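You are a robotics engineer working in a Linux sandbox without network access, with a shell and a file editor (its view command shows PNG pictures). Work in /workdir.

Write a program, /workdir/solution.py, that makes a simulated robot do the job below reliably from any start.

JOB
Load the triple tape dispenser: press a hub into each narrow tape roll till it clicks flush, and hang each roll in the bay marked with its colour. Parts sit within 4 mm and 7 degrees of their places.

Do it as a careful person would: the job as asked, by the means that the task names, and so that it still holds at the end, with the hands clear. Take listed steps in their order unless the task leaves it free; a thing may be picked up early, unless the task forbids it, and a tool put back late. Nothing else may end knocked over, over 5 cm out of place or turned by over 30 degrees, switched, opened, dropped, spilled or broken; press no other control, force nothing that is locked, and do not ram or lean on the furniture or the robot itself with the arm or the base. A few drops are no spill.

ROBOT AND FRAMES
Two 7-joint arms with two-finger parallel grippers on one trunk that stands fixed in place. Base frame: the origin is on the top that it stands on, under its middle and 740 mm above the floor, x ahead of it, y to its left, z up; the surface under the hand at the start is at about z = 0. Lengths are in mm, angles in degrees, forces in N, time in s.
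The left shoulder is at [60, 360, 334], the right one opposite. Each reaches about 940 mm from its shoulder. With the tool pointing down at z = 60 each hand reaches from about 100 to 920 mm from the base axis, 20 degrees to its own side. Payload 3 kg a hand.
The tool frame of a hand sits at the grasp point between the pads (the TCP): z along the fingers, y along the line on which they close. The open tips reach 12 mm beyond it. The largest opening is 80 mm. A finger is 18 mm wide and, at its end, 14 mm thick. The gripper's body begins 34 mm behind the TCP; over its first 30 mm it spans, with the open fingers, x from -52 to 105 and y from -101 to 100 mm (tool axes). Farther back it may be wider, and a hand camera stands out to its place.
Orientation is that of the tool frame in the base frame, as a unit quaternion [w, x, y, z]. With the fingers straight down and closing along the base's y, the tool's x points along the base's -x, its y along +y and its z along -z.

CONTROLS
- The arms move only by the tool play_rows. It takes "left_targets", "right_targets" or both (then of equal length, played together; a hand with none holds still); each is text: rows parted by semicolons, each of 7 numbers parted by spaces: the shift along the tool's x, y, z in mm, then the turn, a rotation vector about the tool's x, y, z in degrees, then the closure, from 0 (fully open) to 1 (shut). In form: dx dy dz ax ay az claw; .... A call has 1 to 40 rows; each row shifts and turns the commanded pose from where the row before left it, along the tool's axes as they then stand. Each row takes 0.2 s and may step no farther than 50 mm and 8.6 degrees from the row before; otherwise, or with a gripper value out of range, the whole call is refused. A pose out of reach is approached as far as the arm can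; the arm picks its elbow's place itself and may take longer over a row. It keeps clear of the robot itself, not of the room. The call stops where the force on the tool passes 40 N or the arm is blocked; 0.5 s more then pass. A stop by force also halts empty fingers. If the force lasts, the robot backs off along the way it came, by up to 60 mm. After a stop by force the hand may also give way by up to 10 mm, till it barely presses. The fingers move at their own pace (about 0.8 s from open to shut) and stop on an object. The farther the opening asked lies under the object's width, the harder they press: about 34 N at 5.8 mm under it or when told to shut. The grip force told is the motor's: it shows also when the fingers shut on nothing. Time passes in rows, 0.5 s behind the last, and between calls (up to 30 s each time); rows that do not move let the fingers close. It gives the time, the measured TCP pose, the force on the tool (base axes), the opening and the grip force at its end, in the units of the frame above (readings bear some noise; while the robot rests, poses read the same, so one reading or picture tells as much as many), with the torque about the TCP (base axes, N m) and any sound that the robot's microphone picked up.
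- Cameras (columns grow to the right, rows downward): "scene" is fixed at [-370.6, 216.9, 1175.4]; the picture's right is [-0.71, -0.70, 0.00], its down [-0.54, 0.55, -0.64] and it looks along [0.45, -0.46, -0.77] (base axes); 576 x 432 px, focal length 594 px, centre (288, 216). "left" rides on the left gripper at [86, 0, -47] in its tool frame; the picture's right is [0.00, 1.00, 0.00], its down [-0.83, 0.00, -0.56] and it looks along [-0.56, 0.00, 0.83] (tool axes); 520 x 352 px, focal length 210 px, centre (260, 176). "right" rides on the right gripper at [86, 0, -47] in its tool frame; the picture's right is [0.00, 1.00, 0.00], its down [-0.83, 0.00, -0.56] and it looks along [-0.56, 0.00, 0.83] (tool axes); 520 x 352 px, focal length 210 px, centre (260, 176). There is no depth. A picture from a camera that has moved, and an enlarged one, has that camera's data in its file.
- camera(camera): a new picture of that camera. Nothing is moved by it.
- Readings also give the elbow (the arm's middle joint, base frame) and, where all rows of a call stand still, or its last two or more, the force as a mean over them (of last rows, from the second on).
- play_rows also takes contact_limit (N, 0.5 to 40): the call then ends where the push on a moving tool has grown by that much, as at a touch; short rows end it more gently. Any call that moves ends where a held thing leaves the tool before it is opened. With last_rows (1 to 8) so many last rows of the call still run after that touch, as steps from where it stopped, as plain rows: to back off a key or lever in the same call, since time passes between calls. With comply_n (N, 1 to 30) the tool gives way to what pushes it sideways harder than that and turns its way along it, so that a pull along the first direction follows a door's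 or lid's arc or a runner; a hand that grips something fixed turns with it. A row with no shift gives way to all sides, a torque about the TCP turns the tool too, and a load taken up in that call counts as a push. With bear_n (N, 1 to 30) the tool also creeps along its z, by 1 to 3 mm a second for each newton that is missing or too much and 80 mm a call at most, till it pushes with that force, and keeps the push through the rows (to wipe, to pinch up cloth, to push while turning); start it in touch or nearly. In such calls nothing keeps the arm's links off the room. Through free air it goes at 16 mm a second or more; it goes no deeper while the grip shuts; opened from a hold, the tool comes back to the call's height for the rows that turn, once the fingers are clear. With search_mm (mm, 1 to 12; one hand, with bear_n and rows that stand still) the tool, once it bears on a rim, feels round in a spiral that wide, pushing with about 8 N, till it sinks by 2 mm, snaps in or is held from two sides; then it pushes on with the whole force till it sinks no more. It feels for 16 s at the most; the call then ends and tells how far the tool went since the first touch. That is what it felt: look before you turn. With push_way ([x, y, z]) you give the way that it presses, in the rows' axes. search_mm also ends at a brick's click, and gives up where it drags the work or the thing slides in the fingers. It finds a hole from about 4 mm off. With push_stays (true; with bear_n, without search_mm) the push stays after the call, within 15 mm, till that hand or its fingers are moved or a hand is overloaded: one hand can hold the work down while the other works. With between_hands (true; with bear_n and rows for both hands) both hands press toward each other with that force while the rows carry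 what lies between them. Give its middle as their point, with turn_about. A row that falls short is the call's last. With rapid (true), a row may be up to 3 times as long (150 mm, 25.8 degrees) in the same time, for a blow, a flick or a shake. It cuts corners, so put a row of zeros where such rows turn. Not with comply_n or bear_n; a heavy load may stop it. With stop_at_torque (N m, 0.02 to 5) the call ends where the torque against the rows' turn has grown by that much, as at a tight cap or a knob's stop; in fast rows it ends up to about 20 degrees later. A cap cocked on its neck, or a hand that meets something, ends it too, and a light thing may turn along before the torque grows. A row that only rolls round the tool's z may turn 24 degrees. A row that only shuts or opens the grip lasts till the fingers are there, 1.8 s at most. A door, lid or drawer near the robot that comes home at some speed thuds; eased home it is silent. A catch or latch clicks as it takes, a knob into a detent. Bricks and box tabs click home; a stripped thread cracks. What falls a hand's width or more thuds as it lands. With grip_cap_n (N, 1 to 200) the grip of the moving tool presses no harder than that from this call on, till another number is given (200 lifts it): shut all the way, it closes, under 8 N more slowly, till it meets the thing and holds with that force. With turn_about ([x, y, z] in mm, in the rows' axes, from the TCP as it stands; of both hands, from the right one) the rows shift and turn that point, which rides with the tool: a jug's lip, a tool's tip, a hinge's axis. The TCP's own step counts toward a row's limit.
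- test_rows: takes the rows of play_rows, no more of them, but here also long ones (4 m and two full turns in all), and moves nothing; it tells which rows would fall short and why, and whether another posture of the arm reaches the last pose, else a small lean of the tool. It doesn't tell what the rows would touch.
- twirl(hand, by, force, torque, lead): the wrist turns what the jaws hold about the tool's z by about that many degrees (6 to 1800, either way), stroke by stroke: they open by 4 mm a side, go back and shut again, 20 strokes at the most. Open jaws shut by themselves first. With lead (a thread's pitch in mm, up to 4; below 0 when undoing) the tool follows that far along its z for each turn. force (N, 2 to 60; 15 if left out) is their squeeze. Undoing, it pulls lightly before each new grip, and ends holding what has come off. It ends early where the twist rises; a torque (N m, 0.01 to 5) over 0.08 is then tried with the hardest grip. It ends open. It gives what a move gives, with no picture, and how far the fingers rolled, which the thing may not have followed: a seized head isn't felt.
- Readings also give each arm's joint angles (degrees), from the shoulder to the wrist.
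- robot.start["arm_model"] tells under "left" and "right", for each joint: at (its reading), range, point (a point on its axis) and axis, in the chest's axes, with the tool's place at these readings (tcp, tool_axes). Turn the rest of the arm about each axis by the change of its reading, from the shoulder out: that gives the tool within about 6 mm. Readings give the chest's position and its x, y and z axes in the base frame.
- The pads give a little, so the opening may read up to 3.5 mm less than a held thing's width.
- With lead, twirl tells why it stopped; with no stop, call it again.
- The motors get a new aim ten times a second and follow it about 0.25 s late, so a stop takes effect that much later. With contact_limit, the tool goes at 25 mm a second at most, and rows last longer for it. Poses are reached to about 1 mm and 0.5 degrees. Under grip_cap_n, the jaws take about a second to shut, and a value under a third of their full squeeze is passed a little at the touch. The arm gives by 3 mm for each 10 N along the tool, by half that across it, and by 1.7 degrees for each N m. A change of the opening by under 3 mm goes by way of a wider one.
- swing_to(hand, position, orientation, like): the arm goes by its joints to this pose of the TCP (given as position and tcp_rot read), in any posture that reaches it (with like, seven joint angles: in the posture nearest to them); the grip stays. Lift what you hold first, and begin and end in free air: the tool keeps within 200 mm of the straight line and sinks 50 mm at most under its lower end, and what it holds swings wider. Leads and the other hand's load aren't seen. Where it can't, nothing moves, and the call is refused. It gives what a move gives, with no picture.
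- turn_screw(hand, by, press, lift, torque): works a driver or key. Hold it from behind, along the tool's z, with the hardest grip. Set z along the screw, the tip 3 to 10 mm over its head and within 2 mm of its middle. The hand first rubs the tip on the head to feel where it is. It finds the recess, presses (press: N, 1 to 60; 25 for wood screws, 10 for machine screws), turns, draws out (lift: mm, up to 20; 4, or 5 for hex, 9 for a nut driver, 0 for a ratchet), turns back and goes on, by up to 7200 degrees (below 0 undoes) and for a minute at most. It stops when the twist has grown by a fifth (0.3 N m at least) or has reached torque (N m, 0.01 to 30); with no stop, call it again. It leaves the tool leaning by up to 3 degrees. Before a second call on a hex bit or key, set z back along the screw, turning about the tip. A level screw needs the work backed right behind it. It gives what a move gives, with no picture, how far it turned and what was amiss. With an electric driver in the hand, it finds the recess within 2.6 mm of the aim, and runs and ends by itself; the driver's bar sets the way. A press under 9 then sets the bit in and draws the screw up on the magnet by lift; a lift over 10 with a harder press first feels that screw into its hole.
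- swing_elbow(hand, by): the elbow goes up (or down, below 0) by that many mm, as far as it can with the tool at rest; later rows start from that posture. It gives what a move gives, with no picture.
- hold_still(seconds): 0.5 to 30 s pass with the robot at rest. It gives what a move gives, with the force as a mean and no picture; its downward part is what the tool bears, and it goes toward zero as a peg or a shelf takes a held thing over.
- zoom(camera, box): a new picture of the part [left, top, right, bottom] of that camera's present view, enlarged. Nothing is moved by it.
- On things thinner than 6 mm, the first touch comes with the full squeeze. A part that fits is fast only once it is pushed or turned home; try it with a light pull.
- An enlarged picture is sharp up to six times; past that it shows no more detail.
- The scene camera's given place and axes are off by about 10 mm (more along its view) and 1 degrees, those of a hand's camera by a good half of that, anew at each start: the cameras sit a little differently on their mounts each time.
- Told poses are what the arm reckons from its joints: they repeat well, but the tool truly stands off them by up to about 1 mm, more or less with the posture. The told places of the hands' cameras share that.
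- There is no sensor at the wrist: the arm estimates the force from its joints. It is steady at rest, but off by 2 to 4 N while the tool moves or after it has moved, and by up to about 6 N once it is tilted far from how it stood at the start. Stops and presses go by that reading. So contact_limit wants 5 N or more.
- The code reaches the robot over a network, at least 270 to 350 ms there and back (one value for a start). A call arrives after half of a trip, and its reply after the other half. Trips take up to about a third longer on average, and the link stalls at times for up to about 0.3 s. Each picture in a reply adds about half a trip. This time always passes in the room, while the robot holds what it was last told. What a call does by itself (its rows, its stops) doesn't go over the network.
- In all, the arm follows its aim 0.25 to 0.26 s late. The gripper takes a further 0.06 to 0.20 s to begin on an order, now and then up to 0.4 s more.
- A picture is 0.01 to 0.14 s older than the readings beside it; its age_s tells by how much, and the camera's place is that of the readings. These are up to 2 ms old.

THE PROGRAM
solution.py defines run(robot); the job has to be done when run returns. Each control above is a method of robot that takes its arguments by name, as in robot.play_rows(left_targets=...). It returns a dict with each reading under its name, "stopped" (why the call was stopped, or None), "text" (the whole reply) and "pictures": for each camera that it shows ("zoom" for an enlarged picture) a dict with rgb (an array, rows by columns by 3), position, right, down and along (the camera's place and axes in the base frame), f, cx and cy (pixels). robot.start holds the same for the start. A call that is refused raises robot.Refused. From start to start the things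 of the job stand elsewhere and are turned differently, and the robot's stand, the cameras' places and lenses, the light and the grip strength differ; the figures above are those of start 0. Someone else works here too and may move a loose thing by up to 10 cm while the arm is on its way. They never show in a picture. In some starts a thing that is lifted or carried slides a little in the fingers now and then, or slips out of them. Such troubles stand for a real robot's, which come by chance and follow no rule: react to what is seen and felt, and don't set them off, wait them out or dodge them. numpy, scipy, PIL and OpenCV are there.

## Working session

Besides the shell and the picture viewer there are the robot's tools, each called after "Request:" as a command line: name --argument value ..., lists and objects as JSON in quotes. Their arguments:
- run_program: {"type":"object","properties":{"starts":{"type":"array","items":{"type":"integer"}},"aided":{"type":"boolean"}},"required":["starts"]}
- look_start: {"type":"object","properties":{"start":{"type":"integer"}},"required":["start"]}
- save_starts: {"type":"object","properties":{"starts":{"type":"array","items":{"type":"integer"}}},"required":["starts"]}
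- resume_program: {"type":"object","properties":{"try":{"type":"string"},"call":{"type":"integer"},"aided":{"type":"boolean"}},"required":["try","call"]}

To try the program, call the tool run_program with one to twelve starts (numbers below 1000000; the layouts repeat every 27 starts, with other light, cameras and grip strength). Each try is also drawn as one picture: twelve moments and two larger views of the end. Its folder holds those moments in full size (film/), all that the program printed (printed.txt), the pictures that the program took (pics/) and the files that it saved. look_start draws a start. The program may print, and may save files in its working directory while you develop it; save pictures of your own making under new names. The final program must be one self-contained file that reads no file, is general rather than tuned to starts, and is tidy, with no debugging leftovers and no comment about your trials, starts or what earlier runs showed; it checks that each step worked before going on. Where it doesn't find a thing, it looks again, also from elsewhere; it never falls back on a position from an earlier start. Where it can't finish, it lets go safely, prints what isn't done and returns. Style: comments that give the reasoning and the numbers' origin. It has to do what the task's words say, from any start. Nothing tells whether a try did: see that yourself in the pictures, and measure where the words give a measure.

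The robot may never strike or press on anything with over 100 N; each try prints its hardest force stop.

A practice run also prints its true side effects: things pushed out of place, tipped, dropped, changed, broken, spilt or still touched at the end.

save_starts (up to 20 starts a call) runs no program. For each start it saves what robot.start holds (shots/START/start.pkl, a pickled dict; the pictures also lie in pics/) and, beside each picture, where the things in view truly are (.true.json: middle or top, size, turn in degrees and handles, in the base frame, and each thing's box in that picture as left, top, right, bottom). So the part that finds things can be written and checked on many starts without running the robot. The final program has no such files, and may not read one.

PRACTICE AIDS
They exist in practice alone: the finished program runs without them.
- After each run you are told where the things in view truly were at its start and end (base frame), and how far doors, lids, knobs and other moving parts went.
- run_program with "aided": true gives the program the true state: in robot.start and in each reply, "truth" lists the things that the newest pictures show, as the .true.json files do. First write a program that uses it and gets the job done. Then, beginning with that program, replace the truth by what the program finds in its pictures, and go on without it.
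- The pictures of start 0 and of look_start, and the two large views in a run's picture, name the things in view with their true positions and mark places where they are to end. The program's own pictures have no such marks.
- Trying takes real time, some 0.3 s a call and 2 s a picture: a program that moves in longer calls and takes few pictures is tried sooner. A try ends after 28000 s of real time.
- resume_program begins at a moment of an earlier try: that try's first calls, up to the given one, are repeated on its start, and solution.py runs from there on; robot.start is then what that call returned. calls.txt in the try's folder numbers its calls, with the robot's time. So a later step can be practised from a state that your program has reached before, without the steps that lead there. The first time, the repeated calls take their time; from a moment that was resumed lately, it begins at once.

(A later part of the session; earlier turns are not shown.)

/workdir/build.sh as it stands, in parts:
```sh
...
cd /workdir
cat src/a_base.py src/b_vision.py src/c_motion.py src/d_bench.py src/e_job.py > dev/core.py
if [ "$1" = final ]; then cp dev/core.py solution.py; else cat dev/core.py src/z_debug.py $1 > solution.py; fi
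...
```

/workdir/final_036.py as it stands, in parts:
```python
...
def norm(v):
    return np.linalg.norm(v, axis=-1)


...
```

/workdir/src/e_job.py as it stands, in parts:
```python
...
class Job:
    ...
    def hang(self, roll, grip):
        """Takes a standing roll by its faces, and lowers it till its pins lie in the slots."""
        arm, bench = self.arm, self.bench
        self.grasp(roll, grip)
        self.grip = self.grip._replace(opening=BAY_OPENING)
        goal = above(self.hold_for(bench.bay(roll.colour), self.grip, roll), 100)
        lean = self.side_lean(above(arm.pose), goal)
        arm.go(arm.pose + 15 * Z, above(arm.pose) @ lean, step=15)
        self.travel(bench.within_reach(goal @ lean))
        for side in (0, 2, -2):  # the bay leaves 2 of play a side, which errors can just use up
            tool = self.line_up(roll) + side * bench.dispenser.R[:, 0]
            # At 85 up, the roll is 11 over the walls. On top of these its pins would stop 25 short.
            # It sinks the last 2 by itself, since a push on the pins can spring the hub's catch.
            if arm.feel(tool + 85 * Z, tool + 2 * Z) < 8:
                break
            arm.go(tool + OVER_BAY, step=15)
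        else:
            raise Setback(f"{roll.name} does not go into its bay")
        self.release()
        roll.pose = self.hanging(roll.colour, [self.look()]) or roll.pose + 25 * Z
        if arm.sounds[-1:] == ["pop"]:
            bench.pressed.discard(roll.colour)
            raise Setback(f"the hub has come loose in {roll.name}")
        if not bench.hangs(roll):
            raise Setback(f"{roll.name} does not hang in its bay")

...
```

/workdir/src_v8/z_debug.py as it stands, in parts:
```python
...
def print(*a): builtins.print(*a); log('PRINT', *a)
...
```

```bash
cd /workdir && grep -n "^OVER_BAY" final_036.py && grep -n "def aim" -A48 final_036.py && cat > solution.py <<'EOF'
import numpy as np
from scipy.spatial.transform import Rotation
def run(robot):
    r = robot.hold_still(seconds=0.5)
    def R(r):
        w,x,y,z = r["right_tcp_rot"]; return Rotation.from_quat([x,y,z,w]).as_matrix()
    def go(r, d, n, **k):
        v = np.array(d, float) @ R(r) / n
        return robot.play_rows(right_targets=";".join(["%.3f %.3f %.3f 0 0 0 1" % tuple(v)]*n), **k)
    def show(tag, r):
        print(tag, r["right_position"], r["right_contact_force"], r["right_torque"], r["right_joint angles"], (r["stopped"] or "")[:20])
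    show("start", r)
    r = go(r, [0,0,-30], 6, contact_limit=8); show("a", r)
    for i in range(10):
        r = go(r, [0,0,-4], 1, contact_limit=8); show(i, r)
        if np.linalg.norm(r["right_contact_force"]) > 8: break
    c = robot.camera(camera="right")
    for t in c["truth"]:
        if "yellow" in t["name"]: print(t["centre"], t["yaw"], t["tilt"])
EOF
```

```text
898:OVER_BAY = 110 * Z  # so far up, a roll is clear of those that hang beside its bay
1562:    def aim(self, tool, part):
1563-        """Looks at the held part again, and corrects its hold by what it has slid and pivoted.
1564-
1565-        The hand turns only as far as it has room; its fingers may touch the given part.
1566-        """
1567-        place = tool @ self.grip.pose
1568-        self.check_grip(self.look())
1569-        grip, now = self.grip, tool @ self.grip.pose
1570-        turn = rotvec(turned_like(place, now).R @ now.R.T)
1571-        for share in (1, 0.7, 0.4, 0):
1572-            tool = Pose(place.p, rot(share * turn) @ now.R) @ grip.pose.inverse()
1573-            if all(self.bench.room(pose, grip.opening, part) > -2 for pose in stations(tool, grip)):
1574-                break
1575-        return tool
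1576-
1577-    def release(self):
1578-        arm = self.arm
1579-        arm.jaws(self.grip.opening)
1580-        self.held.pose, out = arm.pose @ self.grip.pose, way_out(arm.pose, self.grip)
1581-        self.held = self.grip = None
1582-        arm.go(arm.pose + 30 * out, above(arm.pose, up=out), step=20)
1583-
1584-    def put(self, place):
1585-        """Lowers the held part at this place till it touches, and lets go."""
1586-        tool = self.hold_for(place, self.grip, self.held)
1587-        self.travel(above(tool))
1588-        tool = self.aim(tool, self.held)
1589-        if self.arm.feel(tool + 25 * Z, tool) > 16:  # at a spare spot, a board may lie under it
1590-            raise Setback(f"something is in the way of {self.held.name}")
1591-        self.release()
1592-
1593-    def carry(self, part, places, most=np.inf):
1594-        """Moves a part to the best of the places, given with their costs; tells if one would do."""
1595-        bench = self.bench
1596-        choices = [WALL_GRIPS] if bench.bare(part) else [PIN_GRIPS, CANTED_GRIPS]
1597-        for grips in (*choices, edge_grips(part.radius), [] if part.colour else SPAN_GRIPS):
1598-            best = (most, None, None)
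1599-            for grip in grips:
1600-                first = bench.best_hold(part.pose, grip, part)[0]
1601-                for place, cost in places.items():
1602-                    cost += first + apart(place.p, part.pose.p) / 20
1603-                    if cost < best[0]:
1604-                        cost += bench.best_hold(place, squared(grip), part)[0]
1605-                    if cost < best[0]:
1606-                        best = (cost, grip, place)
1607-            if best[1]:
1608-                self.take(part, best[1])
1609-                self.put(best[2])
1610-                return True
```

Request:
resume_program --try "036_start1010" --call 223 --aided true

```text
start 1010: the program ran to its end; ended at 526 s after 13 calls; force stops 0; side effects: reel yellow is still touched; picture: runs/038_start1010/film.png
truly, at the start (base frame, mm): triple tape dispenser middle [308.0, -314.0, 46.0], turned -89.0 degrees; narrow red tape roll middle [397.0, -668.0, 24.0], turned -17.0 degrees; narrow green tape roll middle [174.0, -741.0, 20.0], turned 135.0 degrees; narrow yellow tape roll middle [140.0, -549.0, 19.0], turned -38.0 degrees; tape hub middle [267.0, -35.0, 24.0], turned 95.0 degrees; tape hub middle [365.0, -82.0, 24.0], turned 95.0 degrees; tape hub middle [276.0, -143.0, 24.0], turned 95.0 degrees; tape loading leaflet middle [557.0, -261.0, 133.0], turned -94.0 degrees; tape roll board middle [299.0, -603.0, 6.0], turned -89.0 degrees
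truly, at the end (base frame, mm): triple tape dispenser middle [308.0, -314.0, 46.0], turned -89.0 degrees; narrow red tape roll middle [342.0, -264.0, 70.0], turned -179.0 degrees; narrow green tape roll middle [343.0, -314.0, 70.0], turned 0.0 degrees; narrow yellow tape roll middle [343.0, -364.0, 111.0], turned 2.0 degrees; tape hub middle [342.0, -264.0, 70.0], turned -179.0 degrees; tape hub middle [343.0, -314.0, 70.0], turned -180.0 degrees; tape hub middle [343.0, -364.0, 111.0], turned -180.0 degrees; tape loading leaflet middle [557.0, -261.0, 133.0], turned -94.0 degrees; tape roll board middle [299.0, -603.0, 6.0], turned -89.0 degrees; hub board middle [318.0, -85.0, 6.0], turned -85.0 degrees
start [352.1, -363.5, 231.0] [0.0, 0.1, -1.6] [-0.13, 0.09, 0.01] [-4.6, -32.2, 4.2, 163.9, 2.5, 58.6, -3.6] 
a [352.3, -363.7, 201.1] [-0.2, 0.2, -0.3] [0.08, 0.0, 0.12] [-4.6, -27.8, 4.4, 166.0, 2.5, 52.2, -3.5] 
0 [352.0, -363.5, 196.8] [0.6, 0.1, 0.9] [-0.05, 0.02, 0.06] [-4.6, -27.1, 4.4, 166.2, 2.5, 51.3, -3.5] 
1 [352.0, -363.8, 193.1] [0.1, 0.2, -0.1] [-0.06, 0.02, 0.17] [-4.6, -26.6, 4.5, 166.5, 2.5, 50.5, -3.4] 
2 [352.0, -363.8, 188.9] [0.0, -0.1, -0.1] [0.0, 0.12, 0.12] [-4.7, -25.8, 4.5, 166.7, 2.5, 49.6, -3.4] 
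3 [352.1, -363.9, 185.5] [-0.7, 0.0, -0.1] [0.07, 0.07, 0.08] [-4.7, -25.3, 4.5, 166.9, 2.5, 48.8, -3.4] 
4 [351.7, -363.8, 181.3] [-0.7, -0.7, 0.5] [0.0, 0.09, 0.01] [-4.7, -24.5, 4.5, 167.1, 2.5, 47.9, -3.4] 
5 [351.9, -363.8, 177.2] [-0.8, -1.0, 0.4] [0.05, 0.08, 0.0] [-4.7, -23.8, 4.5, 167.2, 2.4, 47.0, -3.4] 
6 [352.1, -363.9, 173.0] [-0.2, -1.6, 0.0] [0.16, -0.01, -0.07] [-4.7, -23.0, 4.6, 167.4, 2.4, 46.0, -3.3] 
7 [352.1, -363.8, 169.8] [-0.1, -0.9, 0.1] [0.2, 0.01, -0.01] [-4.7, -22.4, 4.6, 167.5, 2.4, 45.2, -3.3] 
8 [352.2, -363.9, 165.7] [0.7, -1.6, 0.1] [0.07, 0.08, 0.0] [-4.7, -21.6, 4.6, 167.7, 2.4, 44.3, -3.3] 
9 [352.1, -363.8, 161.4] [0.4, -1.9, -0.4] [0.13, 0.05, -0.05] [-4.8, -20.7, 4.6, 167.9, 2.4, 43.3, -3.3] 
[343.0, -364.0, 111.0] 2.0 90
```

Request:
resume_program --try "036_start1010" --call 229 --aided true

```text
start 1010: the program ran to its end; ended at 536 s after 13 calls; force stops 0; side effects: reel yellow is still touched; picture: runs/039_start1010/film.png
truly, at the start (base frame, mm): triple tape dispenser middle [308.0, -314.0, 46.0], turned -89.0 degrees; narrow red tape roll middle [397.0, -668.0, 24.0], turned -17.0 degrees; narrow green tape roll middle [174.0, -741.0, 20.0], turned 135.0 degrees; narrow yellow tape roll middle [140.0, -549.0, 19.0], turned -38.0 degrees; tape hub middle [267.0, -35.0, 24.0], turned 95.0 degrees; tape hub middle [365.0, -82.0, 24.0], turned 95.0 degrees; tape hub middle [276.0, -143.0, 24.0], turned 95.0 degrees; tape loading leaflet middle [557.0, -261.0, 133.0], turned -94.0 degrees; tape roll board middle [299.0, -603.0, 6.0], turned -89.0 degrees
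truly, at the end (base frame, mm): triple tape dispenser middle [308.0, -314.0, 46.0], turned -89.0 degrees; narrow red tape roll middle [342.0, -264.0, 70.0], turned -179.0 degrees; narrow green tape roll middle [343.0, -314.0, 70.0], turned 0.0 degrees; narrow yellow tape roll middle [345.0, -364.0, 120.0], turned 1.0 degrees; tape hub middle [342.0, -264.0, 70.0], turned -179.0 degrees; tape hub middle [343.0, -314.0, 70.0], turned -180.0 degrees; tape hub middle [345.0, -364.0, 120.0], turned 179.0 degrees; tape loading leaflet middle [557.0, -261.0, 133.0], turned -94.0 degrees; tape roll board middle [299.0, -603.0, 6.0], turned -89.0 degrees; hub board middle [318.0, -85.0, 6.0], turned -85.0 degrees
start [352.0, -364.0, 230.8] [0.2, 0.0, -0.5] [-0.07, 0.25, 0.01] [-4.6, -32.9, 4.2, 164.6, 2.4, 57.7, -2.6] 
a [351.9, -364.1, 200.3] [-0.8, 0.6, 1.3] [0.01, -0.11, 0.11] [-4.6, -28.4, 4.4, 166.7, 2.4, 51.2, -2.5] 
0 [352.2, -364.0, 197.0] [-0.4, -0.4, 1.9] [0.03, 0.05, 0.08] [-4.6, -27.8, 4.4, 166.9, 2.4, 50.4, -2.5] 
1 [352.0, -364.2, 193.4] [0.1, -0.7, 1.3] [0.01, 0.03, -0.11] [-4.6, -27.2, 4.4, 167.1, 2.4, 49.6, -2.5] 
2 [352.4, -364.1, 189.9] [-0.5, 0.3, 2.2] [0.02, 0.1, 0.04] [-4.6, -26.6, 4.4, 167.2, 2.4, 48.8, -2.5] 
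3 [352.7, -363.9, 190.0] [-0.1, -0.1, 2.7] [-0.06, 0.02, -0.01] [-4.6, -26.6, 4.5, 167.2, 2.3, 48.8, -2.4] stopped in row 1 (ri
4 [352.6, -363.9, 189.8] [0.5, -0.3, -0.4] [0.11, 0.16, -0.04] [-4.6, -26.5, 4.5, 167.2, 2.4, 48.8, -2.4] stopped in row 1 (ri
5 [352.8, -364.0, 185.7] [-0.4, 0.8, -0.2] [-0.14, 0.1, 0.08] [-4.6, -25.7, 4.5, 167.3, 2.4, 47.9, -2.4] 
6 [352.8, -364.0, 182.3] [-0.1, 0.2, -0.8] [-0.09, 0.01, 0.13] [-4.6, -25.1, 4.5, 167.5, 2.4, 47.0, -2.4] 
7 [352.7, -363.9, 178.4] [-0.3, 0.1, -0.8] [0.0, 0.06, 0.09] [-4.6, -24.4, 4.5, 167.7, 2.4, 46.1, -2.4] 
8 [352.7, -363.7, 173.9] [-0.3, 0.0, -0.3] [0.12, 0.12, 0.06] [-4.6, -23.6, 4.6, 167.9, 2.3, 45.2, -2.3] 
9 [352.8, -363.7, 170.4] [0.1, 0.4, 0.5] [-0.06, 0.09, 0.02] [-4.6, -22.9, 4.6, 168.0, 2.3, 44.4, -2.3] 
[345.0, -364.0, 120.0] 1.0 89
```

Request:
resume_program --try "036_start1010" --call 235 --aided true

```text
start 1010: the program ran to its end; ended at 544 s after 13 calls; force stops 0; side effects: reel yellow is still touched; picture: runs/040_start1010/film.png
truly, at the start (base frame, mm): triple tape dispenser middle [308.0, -314.0, 46.0], turned -89.0 degrees; narrow red tape roll middle [397.0, -668.0, 24.0], turned -17.0 degrees; narrow green tape roll middle [174.0, -741.0, 20.0], turned 135.0 degrees; narrow yellow tape roll middle [140.0, -549.0, 19.0], turned -38.0 degrees; tape hub middle [267.0, -35.0, 24.0], turned 95.0 degrees; tape hub middle [365.0, -82.0, 24.0], turned 95.0 degrees; tape hub middle [276.0, -143.0, 24.0], turned 95.0 degrees; tape loading leaflet middle [557.0, -261.0, 133.0], turned -94.0 degrees; tape roll board middle [299.0, -603.0, 6.0], turned -89.0 degrees
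truly, at the end (base frame, mm): triple tape dispenser middle [308.0, -314.0, 46.0], turned -89.0 degrees; narrow red tape roll middle [342.0, -264.0, 70.0], turned -179.0 degrees; narrow green tape roll middle [343.0, -314.0, 70.0], turned 0.0 degrees; narrow yellow tape roll middle [345.0, -363.0, 110.0], turned -1.0 degrees; tape hub middle [342.0, -264.0, 70.0], turned -179.0 degrees; tape hub middle [343.0, -314.0, 70.0], turned -180.0 degrees; tape hub middle [345.0, -363.0, 110.0], turned -178.0 degrees; tape loading leaflet middle [557.0, -261.0, 133.0], turned -94.0 degrees; tape roll board middle [299.0, -603.0, 6.0], turned -89.0 degrees; hub board middle [318.0, -85.0, 6.0], turned -85.0 degrees
start [352.1, -362.8, 229.9] [0.5, 0.1, -0.7] [0.01, 0.15, -0.02] [-4.0, -32.5, 3.3, 164.5, 2.9, 57.7, -3.8] 
a [352.3, -363.4, 200.6] [-0.6, -1.0, -0.9] [0.0, 0.0, -0.01] [-4.0, -28.2, 3.4, 166.5, 3.0, 51.5, -3.9] 
0 [352.2, -363.2, 196.7] [-0.4, -0.6, -0.1] [0.11, 0.11, 0.08] [-4.0, -27.5, 3.4, 166.7, 3.0, 50.5, -3.9] 
1 [352.2, -363.4, 192.2] [-0.2, -0.6, 0.2] [0.14, 0.04, 0.01] [-4.0, -26.8, 3.4, 166.9, 3.0, 49.6, -3.9] 
2 [352.4, -363.5, 188.7] [-0.1, -1.7, -0.3] [0.09, 0.16, 0.17] [-4.0, -26.2, 3.4, 167.1, 3.0, 48.8, -3.9] 
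3 [352.4, -363.5, 184.5] [0.3, -1.8, -0.5] [0.11, 0.12, 0.11] [-4.0, -25.4, 3.4, 167.3, 3.0, 47.9, -3.9] 
4 [352.4, -363.6, 180.5] [0.4, -1.2, -0.6] [0.0, 0.09, 0.06] [-4.0, -24.7, 3.5, 167.5, 3.0, 46.9, -3.9] 
5 [352.5, -363.6, 176.3] [0.5, -0.5, -0.9] [0.1, 0.08, 0.08] [-4.0, -23.9, 3.5, 167.6, 3.0, 46.0, -3.9] 
6 [352.6, -363.6, 172.7] [0.6, -0.4, -0.8] [0.17, 0.1, 0.07] [-4.0, -23.2, 3.5, 167.8, 3.0, 45.1, -3.9] 
7 [352.7, -363.5, 168.2] [0.7, -0.4, -1.3] [0.07, 0.14, -0.02] [-4.0, -22.4, 3.5, 168.0, 3.0, 44.2, -3.9] 
8 [352.9, -363.6, 164.7] [-0.2, -0.4, -1.2] [-0.04, 0.12, -0.03] [-4.0, -21.7, 3.5, 168.1, 3.0, 43.3, -3.9] 
9 [352.9, -363.5, 160.5] [0.6, 0.6, -1.4] [-0.15, 0.11, -0.04] [-4.0, -20.8, 3.5, 168.2, 3.0, 42.3, -3.9] 
[344.0, -363.0, 110.0] -1.0 91
```

```bash
cd /workdir && cp solution.py /tmp/probe2.py && cp final_036.py solution.py && md5sum solution.py
```

```text
72ea1cbafdee874ac4a3f1552f863cd5  solution.py
```

```bash
cd /workdir && python3 - <<'EOF'
p='src/e_job.py'
s=open(p).read()
old="        for side in (0, 2, -2):  # the bay leaves 2 of play a side, which errors can just use up\n"
new=("        # The bay leaves 2 of play a side, which 1 of offset and 1 degree of lean use up.\n"
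     "        for side in (0, 1, -1, 2, -2):\n")
assert s.count(old)==1
open(p,'w').write(s.replace(old,new))
EOF
./build.sh final; diff final_036.py solution.py; md5sum solution.py; awk 'length>100' solution.py | wc -l; python3 -c "import ast;ast.parse(open('solution.py').read())"; rm -rf src_v9; cp -r src src_v9
```

```text
1869 solution.py
1703c1703,1704
<         for side in (0, 2, -2):  # the bay leaves 2 of play a side, which errors can just use up
---
>         # The bay leaves 2 of play a side, which 1 of offset and 1 degree of lean use up.
>         for side in (0, 1, -1, 2, -2):
442ca18048be64d6fd2911e022631f34  solution.py
0
```

Request:
run_program --starts '[1013,1014,1015,1016,1017,1018,1019,1020,1021,1022,1023,1024]'

```text
start 1013: the program ran to its end; ended at 478 s after 219 calls; force stops 0; side effects: none; picture: runs/041_start1013/film.png
truly, at the start (base frame, mm): triple tape dispenser middle [304.0, -56.0, 46.0], turned -93.0 degrees; narrow red tape roll middle [372.0, -223.0, 24.0], turned 101.0 degrees; narrow green tape roll middle [258.0, -390.0, 24.0], turned -142.0 degrees; narrow yellow tape roll middle [219.0, -232.0, 21.0], turned -91.0 degrees; tape hub middle [202.0, 207.0, 24.0], turned 92.0 degrees; tape hub middle [298.0, 157.0, 24.0], turned 92.0 degrees; tape hub middle [206.0, 100.0, 24.0], turned 92.0 degrees; tape loading leaflet middle [614.0, -70.0, 133.0], turned -90.0 degrees; tape roll board middle [364.0, -316.0, 6.0], turned -85.0 degrees
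truly, at the end (base frame, mm): triple tape dispenser middle [304.0, -56.0, 46.0], turned -93.0 degrees; narrow red tape roll middle [341.0, -8.0, 70.0], turned 177.0 degrees; narrow green tape roll middle [339.0, -58.0, 70.0], turned -3.0 degrees; narrow yellow tape roll middle [336.0, -108.0, 70.0], turned -3.0 degrees; tape hub middle [341.0, -8.0, 70.0], turned 177.0 degrees; tape hub middle [336.0, -108.0, 70.0], turned 177.0 degrees; tape hub middle [339.0, -58.0, 70.0], turned 177.0 degrees; hub board middle [251.0, 155.0, 6.0], turned -88.0 degrees; tape loading leaflet middle [614.0, -70.0, 133.0], turned -90.0 degrees; steel roller middle [300.0, 313.0, 23.0], turned 90.0 degrees

start 1014: the program ran to its end; ended at 522 s after 232 calls; force stops 0; side effects: none; picture: runs/041_start1014/film.png
truly, at the start (base frame, mm): triple tape dispenser middle [359.0, -373.0, 46.0], turned -99.0 degrees; narrow red tape roll middle [355.0, -672.0, 24.0], turned 6.0 degrees; narrow green tape roll middle [145.0, -720.0, 23.0], turned -91.0 degrees; narrow yellow tape roll middle [205.0, -560.0, 24.0], turned -39.0 degrees; tape hub middle [213.0, -99.0, 24.0], turned 91.0 degrees; tape hub middle [308.0, -152.0, 24.0], turned 91.0 degrees; tape hub middle [214.0, -207.0, 24.0], turned 91.0 degrees; tape loading leaflet middle [587.0, -372.0, 133.0], turned -90.0 degrees; steel roller middle [300.0, 13.0, 23.0], turned 90.0 degrees; tape roll board middle [270.0, -645.0, 6.0], turned -107.0 degrees; steel roller middle [300.0, 75.0, 23.0], turned 90.0 degrees; hub board middle [261.0, -153.0, 6.0], turned -89.0 degrees; roller board middle [300.0, 75.0, 7.0], turned -90.0 degrees; rubber roller middle [300.0, 137.0, 23.0], turned 90.0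 degrees
truly, at the end (base frame, mm): triple tape dispenser middle [359.0, -373.0, 46.0], turned -99.0 degrees; narrow red tape roll middle [401.0, -330.0, 70.0], turned -9.0 degrees; narrow green tape roll middle [393.0, -379.0, 70.0], turned -9.0 degrees; narrow yellow tape roll middle [386.0, -427.0, 70.0], turned -9.0 degrees; tape hub middle [393.0, -379.0, 70.0], turned 171.0 degrees; tape hub middle [401.0, -330.0, 70.0], turned -9.0 degrees; tape hub middle [386.0, -427.0, 70.0], turned -9.0 degrees; tape loading leaflet middle [587.0, -372.0, 133.0], turned -90.0 degrees; hub board middle [261.0, -153.0, 6.0], turned -89.0 degrees; steel roller middle [300.0, 13.0, 23.0], turned 90.0 degrees

start 1015: the program ran to its end; ended at 521 s after 230 calls; force stops 0; side effects: none; picture: runs/041_start1015/film.png
truly, at the start (base frame, mm): triple tape dispenser middle [289.0, -376.0, 46.0], turned -83.0 degrees; narrow red tape roll middle [358.0, -706.0, 24.0], turned 57.0 degrees; narrow green tape roll middle [144.0, -753.0, 21.0], turned 128.0 degrees; narrow yellow tape roll middle [226.0, -556.0, 24.0], turned 178.0 degrees; tape hub middle [239.0, -72.0, 24.0], turned 85.0 degrees; tape hub middle [328.0, -133.0, 24.0], turned 85.0 degrees; tape hub middle [230.0, -179.0, 24.0], turned 85.0 degrees; tape loading leaflet middle [553.0, -294.0, 133.0], turned -86.0 degrees; steel roller middle [300.0, 13.0, 23.0], turned 90.0 degrees; hub board middle [281.0, -129.0, 6.0], turned -95.0 degrees; steel roller middle [300.0, 75.0, 23.0], turned 90.0 degrees; roller board middle [300.0, 75.0, 7.0], turned -90.0 degrees; rubber roller middle [300.0, 137.0, 23.0], turned 90.0 degrees; tape roll board middle [271.0, -638.0, 6.0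], turned -102.0 degrees
truly, at the end (base frame, mm): triple tape dispenser middle [289.0, -376.0, 46.0], turned -83.0 degrees; narrow red tape roll middle [318.0, -323.0, 70.0], turned 7.0 degrees; narrow green tape roll middle [323.0, -371.0, 70.0], turned 7.0 degrees; narrow yellow tape roll middle [330.0, -422.0, 70.0], turned -173.0 degrees; tape hub middle [318.0, -323.0, 70.0], turned 7.0 degrees; tape hub middle [323.0, -371.0, 70.0], turned -173.0 degrees; tape hub middle [330.0, -422.0, 70.0], turned 7.0 degrees; tape loading leaflet middle [553.0, -294.0, 133.0], turned -86.0 degrees; hub board middle [281.0, -129.0, 6.0], turned -95.0 degrees; tape roll board middle [271.0, -638.0, 6.0], turned -102.0 degrees; steel roller middle [300.0, 13.0, 23.0], turned 90.0 degrees

start 1016: the program ran to its end; ended at 618 s after 286 calls; force stops 0; side effects: none; picture: runs/041_start1016/film.png
truly, at the start (base frame, mm): triple tape dispenser middle [333.0, -275.0, 46.0], turned -88.0 degrees; narrow red tape roll middle [366.0, -448.0, 24.0], turned 92.0 degrees; narrow green tape roll middle [224.0, -695.0, 19.0], turned -49.0 degrees; narrow yellow tape roll middle [136.0, -540.0, 19.0], turned -166.0 degrees; tape hub middle [341.0, 6.0, 24.0], turned 75.0 degrees; tape hub middle [419.0, -70.0, 24.0], turned 75.0 degrees; tape hub middle [71.0, -174.0, 21.0], turned 60.0 degrees; tape loading leaflet middle [612.0, -234.0, 133.0], turned -89.0 degrees; hub board middle [373.0, -58.0, 6.0], turned -105.0 degrees; tape roll board middle [290.0, -527.0, 6.0], turned -87.0 degrees; steel roller middle [300.0, 113.0, 23.0], turned 90.0 degrees; steel roller middle [300.0, 175.0, 23.0], turned 90.0 degrees; roller board middle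 [300.0, 175.0, 7.0], turned -90.0 degrees
truly, at the end (base frame, mm): triple tape dispenser middle [333.0, -275.0, 46.0], turned -88.0 degrees; narrow red tape roll middle [365.0, -223.0, 70.0], turned -177.0 degrees; narrow green tape roll middle [367.0, -275.0, 70.0], turned 3.0 degrees; narrow yellow tape roll middle [369.0, -325.0, 70.0], turned 2.0 degrees; tape hub middle [367.0, -275.0, 70.0], turned 3.0 degrees; tape hub middle [365.0, -223.0, 70.0], turned -177.0 degrees; tape hub middle [369.0, -325.0, 70.0], turned -1.0 degrees; hub board middle [373.0, -58.0, 6.0], turned -105.0 degrees; tape loading leaflet middle [612.0, -234.0, 133.0], turned -89.0 degrees; tape roll board middle [290.0, -527.0, 6.0], turned -87.0 degrees; steel roller middle [300.0, 113.0, 23.0], turned 90.0 degrees
Setback: the right hand did not get there (stopped in row 1 (right hand): the held thing left the tool; the commanded pose is now the measured one)

start 1017: the program ran to its end; ended at 528 s after 237 calls; force stops 0; side effects: none; picture: runs/041_start1017/film.png
truly, at the start (base frame, mm): triple tape dispenser middle [208.0, 34.0, 46.0], turned 94.0 degrees; narrow red tape roll middle [384.0, -231.0, 24.0], turned 84.0 degrees; narrow green tape roll middle [350.0, -405.0, 22.0], turned 5.0 degrees; narrow yellow tape roll middle [205.0, -195.0, 23.0], turned 47.0 degrees; tape hub middle [201.0, 313.0, 24.0], turned 98.0 degrees; tape hub middle [419.0, 70.0, 21.0], turned 70.0 degrees; tape hub middle [216.0, 206.0, 24.0], turned 98.0 degrees; tape loading leaflet middle [615.0, 28.0, 133.0], turned -90.0 degrees; steel roller middle [300.0, 413.0, 23.0], turned 90.0 degrees; steel roller middle [300.0, 475.0, 23.0], turned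 90.0 degrees; hub board middle [255.0, 266.0, 6.0], turned -82.0 degrees
truly, at the end (base frame, mm): triple tape dispenser middle [208.0, 34.0, 46.0], turned 94.0 degrees; narrow red tape roll middle [176.0, -17.0, 70.0], turned -176.0 degrees; narrow green tape roll middle [173.0, 32.0, 70.0], turned -176.0 degrees; narrow yellow tape roll middle [170.0, 83.0, 70.0], turned -176.0 degrees; tape hub middle [170.0, 83.0, 70.0], turned -176.0 degrees; tape hub middle [176.0, -17.0, 70.0], turned -176.0 degrees; tape hub middle [173.0, 32.0, 70.0], turned 4.0 degrees; tape loading leaflet middle [615.0, 28.0, 133.0], turned -90.0 degrees; hub board middle [255.0, 266.0, 6.0], turned -82.0 degrees; steel roller middle [300.0, 413.0, 23.0], turned 90.0 degrees
Setback: the green roll has moved
Setback: the green roll has moved

start 1018: the program ran to its end; ended at 492 s after 224 calls; force stops 0; side effects: none; picture: runs/041_start1018/film.png
truly, at the start (base frame, mm): triple tape dispenser middle [345.0, 78.0, 46.0], turned 89.0 degrees; narrow red tape roll middle [431.0, -201.0, 24.0], turned -5.0 degrees; narrow green tape roll middle [184.0, -243.0, 21.0], turned 43.0 degrees; narrow yellow tape roll middle [271.0, -87.0, 24.0], turned -171.0 degrees; tape hub middle [288.0, 332.0, 24.0], turned 95.0 degrees; tape hub middle [387.0, 287.0, 24.0], turned 95.0 degrees; tape hub middle [298.0, 225.0, 24.0], turned 95.0 degrees; tape loading leaflet middle [609.0, 94.0, 133.0], turned -94.0 degrees; hub board middle [340.0, 283.0, 6.0], turned -85.0 degrees; steel roller middle [300.0, 463.0, 23.0], turned 90.0 degrees; steel roller middle [300.0, 525.0, 23.0], turned 90.0 degrees; tape roll board middle [331.0, -158.0, 6.0], turned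 -91.0 degrees; roller board middle [300.0, 525.0, 7.0], turned -90.0 degrees
truly, at the end (base frame, mm): triple tape dispenser middle [345.0, 78.0, 46.0], turned 89.0 degrees; narrow red tape roll middle [309.0, 28.0, 70.0], turned -1.0 degrees; narrow green tape roll middle [311.0, 81.0, 70.0], turned 179.0 degrees; narrow yellow tape roll middle [311.0, 130.0, 70.0], turned -1.0 degrees; tape hub middle [311.0, 130.0, 70.0], turned 179.0 degrees; tape hub middle [309.0, 28.0, 70.0], turned 179.0 degrees; tape hub middle [311.0, 81.0, 70.0], turned 179.0 degrees; hub board middle [340.0, 283.0, 6.0], turned -85.0 degrees; tape loading leaflet middle [609.0, 94.0, 133.0], turned -94.0 degrees; tape roll board middle [331.0, -158.0, 6.0], turned -91.0 degrees; steel roller middle [300.0, 463.0, 23.0], turned 90.0 degrees
Setback: the right hand did not get there (stopped in row 1 (right hand): the held thing left the tool; the commanded pose is now the measured one)

start 1019: the program ran to its end; ended at 452 s after 210 calls; force stops 0; side effects: none; picture: runs/041_start1019/film.png
truly, at the start (base frame, mm): triple tape dispenser middle [328.0, 49.0, 46.0], turned -89.0 degrees; narrow red tape roll middle [365.0, -188.0, 24.0], turned 98.0 degrees; narrow green tape roll middle [247.0, -367.0, 20.0], turned -41.0 degrees; narrow yellow tape roll middle [149.0, -131.0, 21.0], turned -65.0 degrees; tape hub middle [308.0, 315.0, 24.0], turned 84.0 degrees; tape hub middle [396.0, 251.0, 24.0], turned 84.0 degrees; tape hub middle [296.0, 208.0, 24.0], turned 84.0 degrees; tape loading leaflet middle [593.0, 74.0, 133.0], turned -92.0 degrees; steel roller middle [300.0, 413.0, 23.0], turned 90.0 degrees; steel roller middle [300.0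, 475.0, 23.0], turned 90.0 degrees; hub board middle [349.0, 256.0, 6.0], turned -96.0 degrees; roller board middle [300.0, 475.0, 7.0], turned -90.0 degrees; rubber roller middle [300.0, 537.0, 23.0], turned 90.0 degrees; thumb nut middle [450.0, 645.0, 8.0], turned 90.0 degrees; tape roll board middle [304.0, -197.0, 6.0], turned -82.0 degrees
truly, at the end (base frame, mm): triple tape dispenser middle [328.0, 49.0, 46.0], turned -89.0 degrees; narrow red tape roll middle [361.0, 100.0, 70.0], turned -179.0 degrees; narrow green tape roll middle [362.0, 49.0, 70.0], turned 1.0 degrees; narrow yellow tape roll middle [363.0, -1.0, 70.0], turned 1.0 degrees; tape hub middle [363.0, -1.0, 70.0], turned 1.0 degrees; tape hub middle [361.0, 100.0, 70.0], turned -179.0 degrees; tape hub middle [362.0, 49.0, 70.0], turned -179.0 degrees; tape loading leaflet middle [593.0, 74.0, 133.0], turned -92.0 degrees; hub board middle [349.0, 256.0, 6.0], turned -96.0 degrees; steel roller middle [300.0, 413.0, 23.0], turned 90.0 degrees; tape roll board middle [304.0, -197.0, 6.0], turned -82.0 degrees

start 1020: the program ran to its end; ended at 533 s after 239 calls; force stops 0; side effects: none; picture: runs/041_start1020/film.png
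truly, at the start (base frame, mm): triple tape dispenser middle [312.0, -431.0, 46.0], turned 88.0 degrees; narrow red tape roll middle [331.0, -795.0, 24.0], turned -17.0 degrees; narrow green tape roll middle [149.0, -759.0, 24.0], turned -13.0 degrees; narrow yellow tape roll middle [114.0, -565.0, 19.0], turned 168.0 degrees; tape hub middle [145.0, -130.0, 21.0], turned -109.0 degrees; tape hub middle [368.0, -228.0, 24.0], turned 77.0 degrees; tape hub middle [264.0, -259.0, 24.0], turned 77.0 degrees; tape roll board middle [252.0, -687.0, 6.0], turned -105.0 degrees; hub board middle [322.0, -217.0, 6.0], turned -103.0 degrees; steel roller middle [250.0, -37.0, 23.0], turned 90.0 degrees; steel roller middle [250.0, 25.0, 23.0], turned 90.0 degrees; thumb nut middle [400.0, 195.0, 8.0], turned 90.0 degrees; roller board middle [250.0, 25.0, 7.0], turned -90.0 degrees; rubber roller middle [250.0, 87.0, 23.0], turned 90.0 degrees
truly, at the end (base frame, mm): triple tape dispenser middle [312.0, -431.0, 46.0], turned 88.0 degrees; narrow red tape roll middle [276.0, -481.0, 70.0], turned 178.0 degrees; narrow green tape roll middle [277.0, -430.0, 70.0], turned 179.0 degrees; narrow yellow tape roll middle [278.0, -380.0, 70.0], turned -2.0 degrees; tape hub middle [276.0, -481.0, 70.0], turned 178.0 degrees; tape hub middle [277.0, -430.0, 70.0], turned 179.0 degrees; tape hub middle [278.0, -380.0, 70.0], turned 178.0 degrees; tape loading leaflet middle [556.0, -488.0, 133.0], turned -90.0 degrees; hub board middle [322.0, -217.0, 6.0], turned -103.0 degrees; tape roll board middle [252.0, -687.0, 6.0], turned -105.0 degrees

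start 1021: the program ran to its end; ended at 494 s after 218 calls; force stops 0; side effects: none; picture: runs/041_start1021/film.png
truly, at the start (base frame, mm): triple tape dispenser middle [291.0, -370.0, 46.0], turned -95.0 degrees; narrow red tape roll middle [299.0, -633.0, 24.0], turned 99.0 degrees; narrow green tape roll middle [258.0, -794.0, 21.0], turned -113.0 degrees; narrow yellow tape roll middle [159.0, -607.0, 24.0], turned 87.0 degrees; tape hub middle [227.0, -97.0, 24.0], turned 95.0 degrees; tape hub middle [459.0, -188.0, 21.0], turned -174.0 degrees; tape hub middle [237.0, -205.0, 24.0], turned 95.0 degrees; tape roll board middle [238.0, -643.0, 6.0], turned -81.0 degrees; tape loading leaflet middle [614.0, -370.0, 133.0], turned -90.0 degrees; steel roller middle [300.0, 13.0, 23.0], turned 90.0 degrees; hub board middle [279.0, -146.0, 6.0], turned -85.0 degrees; steel roller middle [300.0, 75.0, 23.0], turned 90.0 degrees
truly, at the end (base frame, mm): triple tape dispenser middle [291.0, -370.0, 46.0], turned -95.0 degrees; narrow red tape roll middle [330.0, -324.0, 70.0], turned -5.0 degrees; narrow green tape roll middle [326.0, -374.0, 70.0], turned -5.0 degrees; narrow yellow tape roll middle [322.0, -423.0, 70.0], turned 175.0 degrees; tape hub middle [326.0, -374.0, 70.0], turned 175.0 degrees; tape hub middle [330.0, -324.0, 70.0], turned 175.0 degrees; tape hub middle [322.0, -423.0, 70.0], turned 175.0 degrees; hub board middle [279.0, -146.0, 6.0], turned -85.0 degrees; tape loading leaflet middle [614.0, -370.0, 133.0], turned -90.0 degrees; steel roller middle [300.0, 13.0, 23.0], turned 90.0 degrees

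start 1022: the program ran to its end; ended at 564 s after 254 calls; force stops 0; side effects: none; picture: runs/041_start1022/film.png
truly, at the start (base frame, mm): triple tape dispenser middle [296.0, -351.0, 46.0], turned -91.0 degrees; narrow red tape roll middle [347.0, -647.0, 24.0], turned -101.0 degrees; narrow green tape roll middle [158.0, -725.0, 22.0], turned 71.0 degrees; narrow yellow tape roll middle [122.0, -529.0, 23.0], turned 105.0 degrees; tape hub middle [218.0, -74.0, 24.0], turned 91.0 degrees; tape hub middle [313.0, -126.0, 24.0], turned 91.0 degrees; tape hub middle [220.0, -182.0, 24.0], turned 91.0 degrees; steel roller middle [300.0, 13.0, 23.0], turned 90.0 degrees; tape loading leaflet middle [546.0, -262.0, 133.0], turned -85.0 degrees; steel roller middle [300.0, 75.0, 23.0], turned 90.0 degrees; roller board middle [300.0, 75.0, 7.0], turned -90.0 degrees; rubber roller middle [300.0, 137.0, 23.0], turned 90.0 degrees; tape roll board middle [245.0, -587.0, 6.0], turned -93.0 degrees; thumb nut middle [450.0, 245.0, 8.0], turned 90.0 degrees; hub board middle [266.0, -127.0, 6.0], turned -89.0 degrees; thumb nut middle [450.0, 320.0, 8.0], turned 90.0 degrees
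truly, at the end (base frame, mm): triple tape dispenser middle [323.0, -364.0, 46.0], turned -91.0 degrees; narrow red tape roll middle [360.0, -316.0, 70.0], turned -1.0 degrees; narrow green tape roll middle [358.0, -364.0, 70.0], turned 179.0 degrees; narrow yellow tape roll middle [357.0, -415.0, 70.0], turned 179.0 degrees; tape hub middle [358.0, -364.0, 70.0], turned -1.0 degrees; tape hub middle [360.0, -316.0, 70.0], turned 179.0 degrees; tape hub middle [357.0, -415.0, 70.0], turned 179.0 degrees; tape loading leaflet middle [546.0, -262.0, 133.0], turned -85.0 degrees; hub board middle [266.0, -127.0, 6.0], turned -89.0 degrees; steel roller middle [300.0, 13.0, 23.0], turned 90.0 degrees; tape roll board middle [245.0, -587.0, 6.0], turned -93.0 degrees
Setback: the right hand did not get there (stopped in row 1 (right hand): the held thing left the tool; the commanded pose is now the measured one)

start 1023: the program ran to its end; ended at 501 s after 222 calls; force stops 0; side effects: none; picture: runs/041_start1023/film.png
truly, at the start (base frame, mm): triple tape dispenser middle [291.0, -322.0, 46.0], turned -99.0 degrees; narrow red tape roll middle [361.0, -585.0, 24.0], turned 60.0 degrees; narrow green tape roll middle [171.0, -738.0, 21.0], turned 130.0 degrees; tape hub middle [245.0, -52.0, 24.0], turned 85.0 degrees; tape hub middle [335.0, -114.0, 24.0], turned 85.0 degrees; tape hub middle [237.0, -160.0, 24.0], turned 85.0 degrees; tape loading leaflet middle [543.0, -265.0, 133.0], turned -86.0 degrees; tape roll board middle [270.0, -605.0, 6.0], turned -82.0 degrees; hub board middle [288.0, -110.0, 6.0], turned -95.0 degrees
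truly, at the end (base frame, mm): triple tape dispenser middle [291.0, -322.0, 46.0], turned -99.0 degrees; narrow red tape roll middle [332.0, -277.0, 70.0], turned 171.0 degrees; narrow green tape roll middle [326.0, -327.0, 70.0], turned -9.0 degrees; narrow yellow tape roll middle [318.0, -376.0, 70.0], turned -9.0 degrees; tape hub middle [332.0, -277.0, 70.0], turned 171.0 degrees; tape hub middle [326.0, -327.0, 70.0], turned 171.0 degrees; tape hub middle [318.0, -376.0, 70.0], turned 171.0 degrees; tape loading leaflet middle [543.0, -265.0, 133.0], turned -86.0 degrees; hub board middle [288.0, -110.0, 6.0], turned -95.0 degrees; steel roller middle [250.0, 63.0, 23.0], turned 90.0 degrees

start 1024: the program ran to its end; ended at 451 s after 204 calls; force stops 0; side effects: none; picture: runs/041_start1024/film.png
truly, at the start (base frame, mm): triple tape dispenser middle [318.0, 32.0, 46.0], turned -87.0 degrees; narrow red tape roll middle [403.0, -305.0, 24.0], turned -32.0 degrees; narrow green tape roll middle [220.0, -288.0, 24.0], turned -29.0 degrees; narrow yellow tape roll middle [298.0, -147.0, 24.0], turned 173.0 degrees; tape hub middle [249.0, 292.0, 24.0], turned 85.0 degrees; tape hub middle [338.0, 229.0, 24.0], turned 85.0 degrees; tape hub middle [239.0, 184.0, 24.0], turned 85.0 degrees; tape loading leaflet middle [615.0, 24.0, 133.0], turned -91.0 degrees; steel roller middle [300.0, 413.0, 23.0], turned 90.0 degrees; steel roller middle [300.0, 475.0, 23.0], turned 90.0 degrees; roller board middle [300.0, 475.0, 7.0], turned -90.0 degrees; rubber roller middle [300.0, 537.0, 23.0], turned 90.0 degrees; hub board middle [291.0, 234.0, 6.0], turned -95.0 degrees; tape roll board middle [335.0, -232.0, 6.0], turned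 -107.0 degrees
truly, at the end (base frame, mm): triple tape dispenser middle [318.0, 32.0, 46.0], turned -87.0 degrees; narrow red tape roll middle [350.0, 84.0, 70.0], turned 3.0 degrees; narrow green tape roll middle [353.0, 34.0, 70.0], turned 3.0 degrees; narrow yellow tape roll middle [355.0, -15.0, 70.0], turned 3.0 degrees; tape hub middle [350.0, 84.0, 70.0], turned 3.0 degrees; tape hub middle [355.0, -15.0, 70.0], turned -177.0 degrees; tape hub middle [353.0, 34.0, 70.0], turned -177.0 degrees; hub board middle [291.0, 234.0, 6.0], turned -95.0 degrees; tape loading leaflet middle [615.0, 24.0, 133.0], turned -91.0 degrees; steel roller middle [300.0, 413.0, 23.0], turned 90.0 degrees; tape roll board middle [335.0, -232.0, 6.0], turned -107.0 degrees
```

```bash
cd /workdir && for d in runs/041_*; do echo "$d: $(cut -c1-110 $d/printed.txt | tr '\n' '|')"; done; ls runs/041_start1022/film; python3 -c "
from PIL import Image, ImageDraw
import glob
W=Image.new('RGB',(440*4,300*3))
for i,d in enumerate(sorted(glob.glob('runs/041_*'))):
    im=Image.open(d+'/film.png').convert('RGB').crop((664,600,1256,1000)).resize((440,300)); ImageDraw.Draw(im).text((5,5),d[-4:],fill='white'); W.paste(im,(440*(i%4),300*(i//4)))
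W.save('/tmp/ends041.png')"
```

```text
runs/041_start1013: 
runs/041_start1014: 
runs/041_start1015: 
runs/041_start1016: Setback: the right hand did not get there (stopped in row 1 (right hand): the held thing left the tool; the co|
runs/041_start1017: Setback: the green roll has moved|Setback: the green roll has moved|
runs/041_start1018: Setback: the right hand did not get there (stopped in row 1 (right hand): the held thing left the tool; the co|
runs/041_start1019: 
runs/041_start1020: 
runs/041_start1021: 
runs/041_start1022: Setback: the right hand did not get there (stopped in row 1 (right hand): the held thing left the tool; the co|
runs/041_start1023: 
runs/041_start1024: 
00_0s.png
01_27s.png
02_74s.png
03_104s.png
04_131s.png
05_164s.png
06_204s.png
07_256s.png
08_319s.png
09_382s.png
10_481s.png
11_564s.png
```

View /tmp/ends041.png

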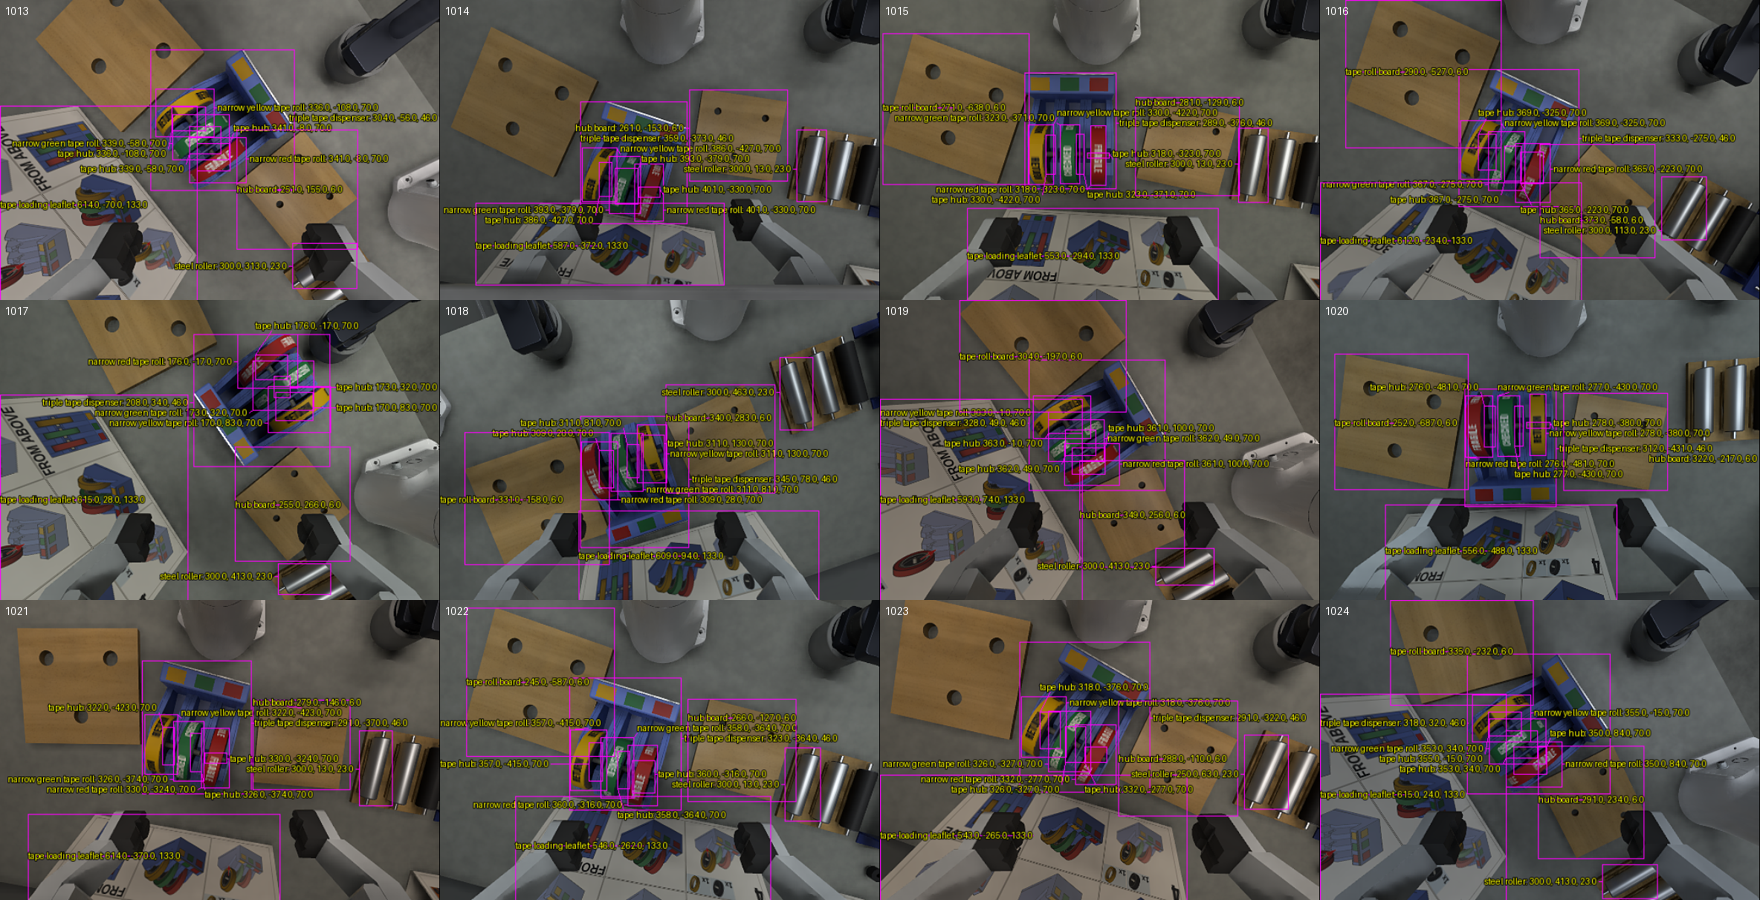

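View /workdir/runs/041_start1022/film.png

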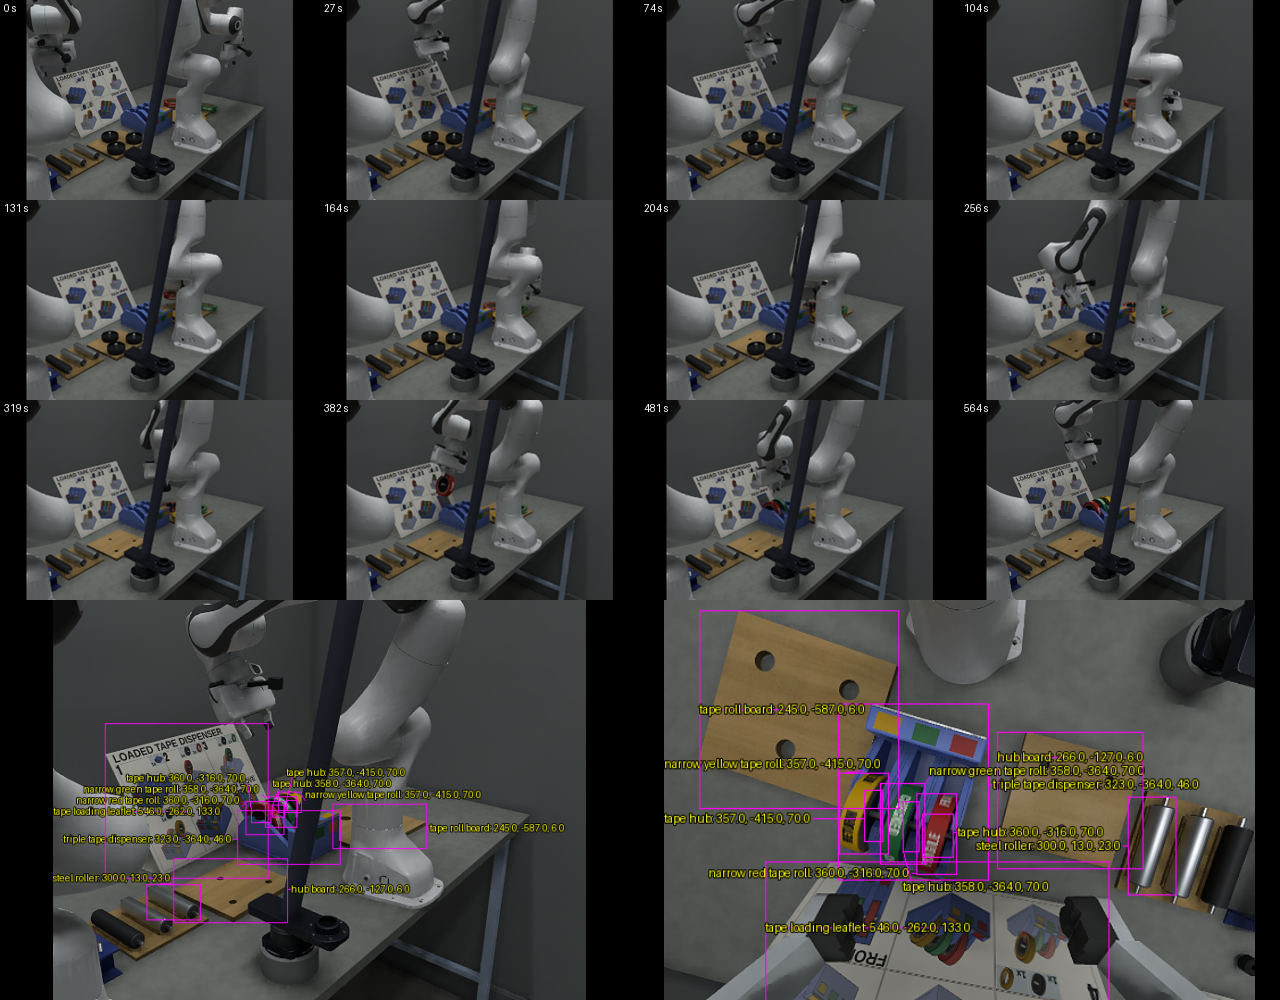

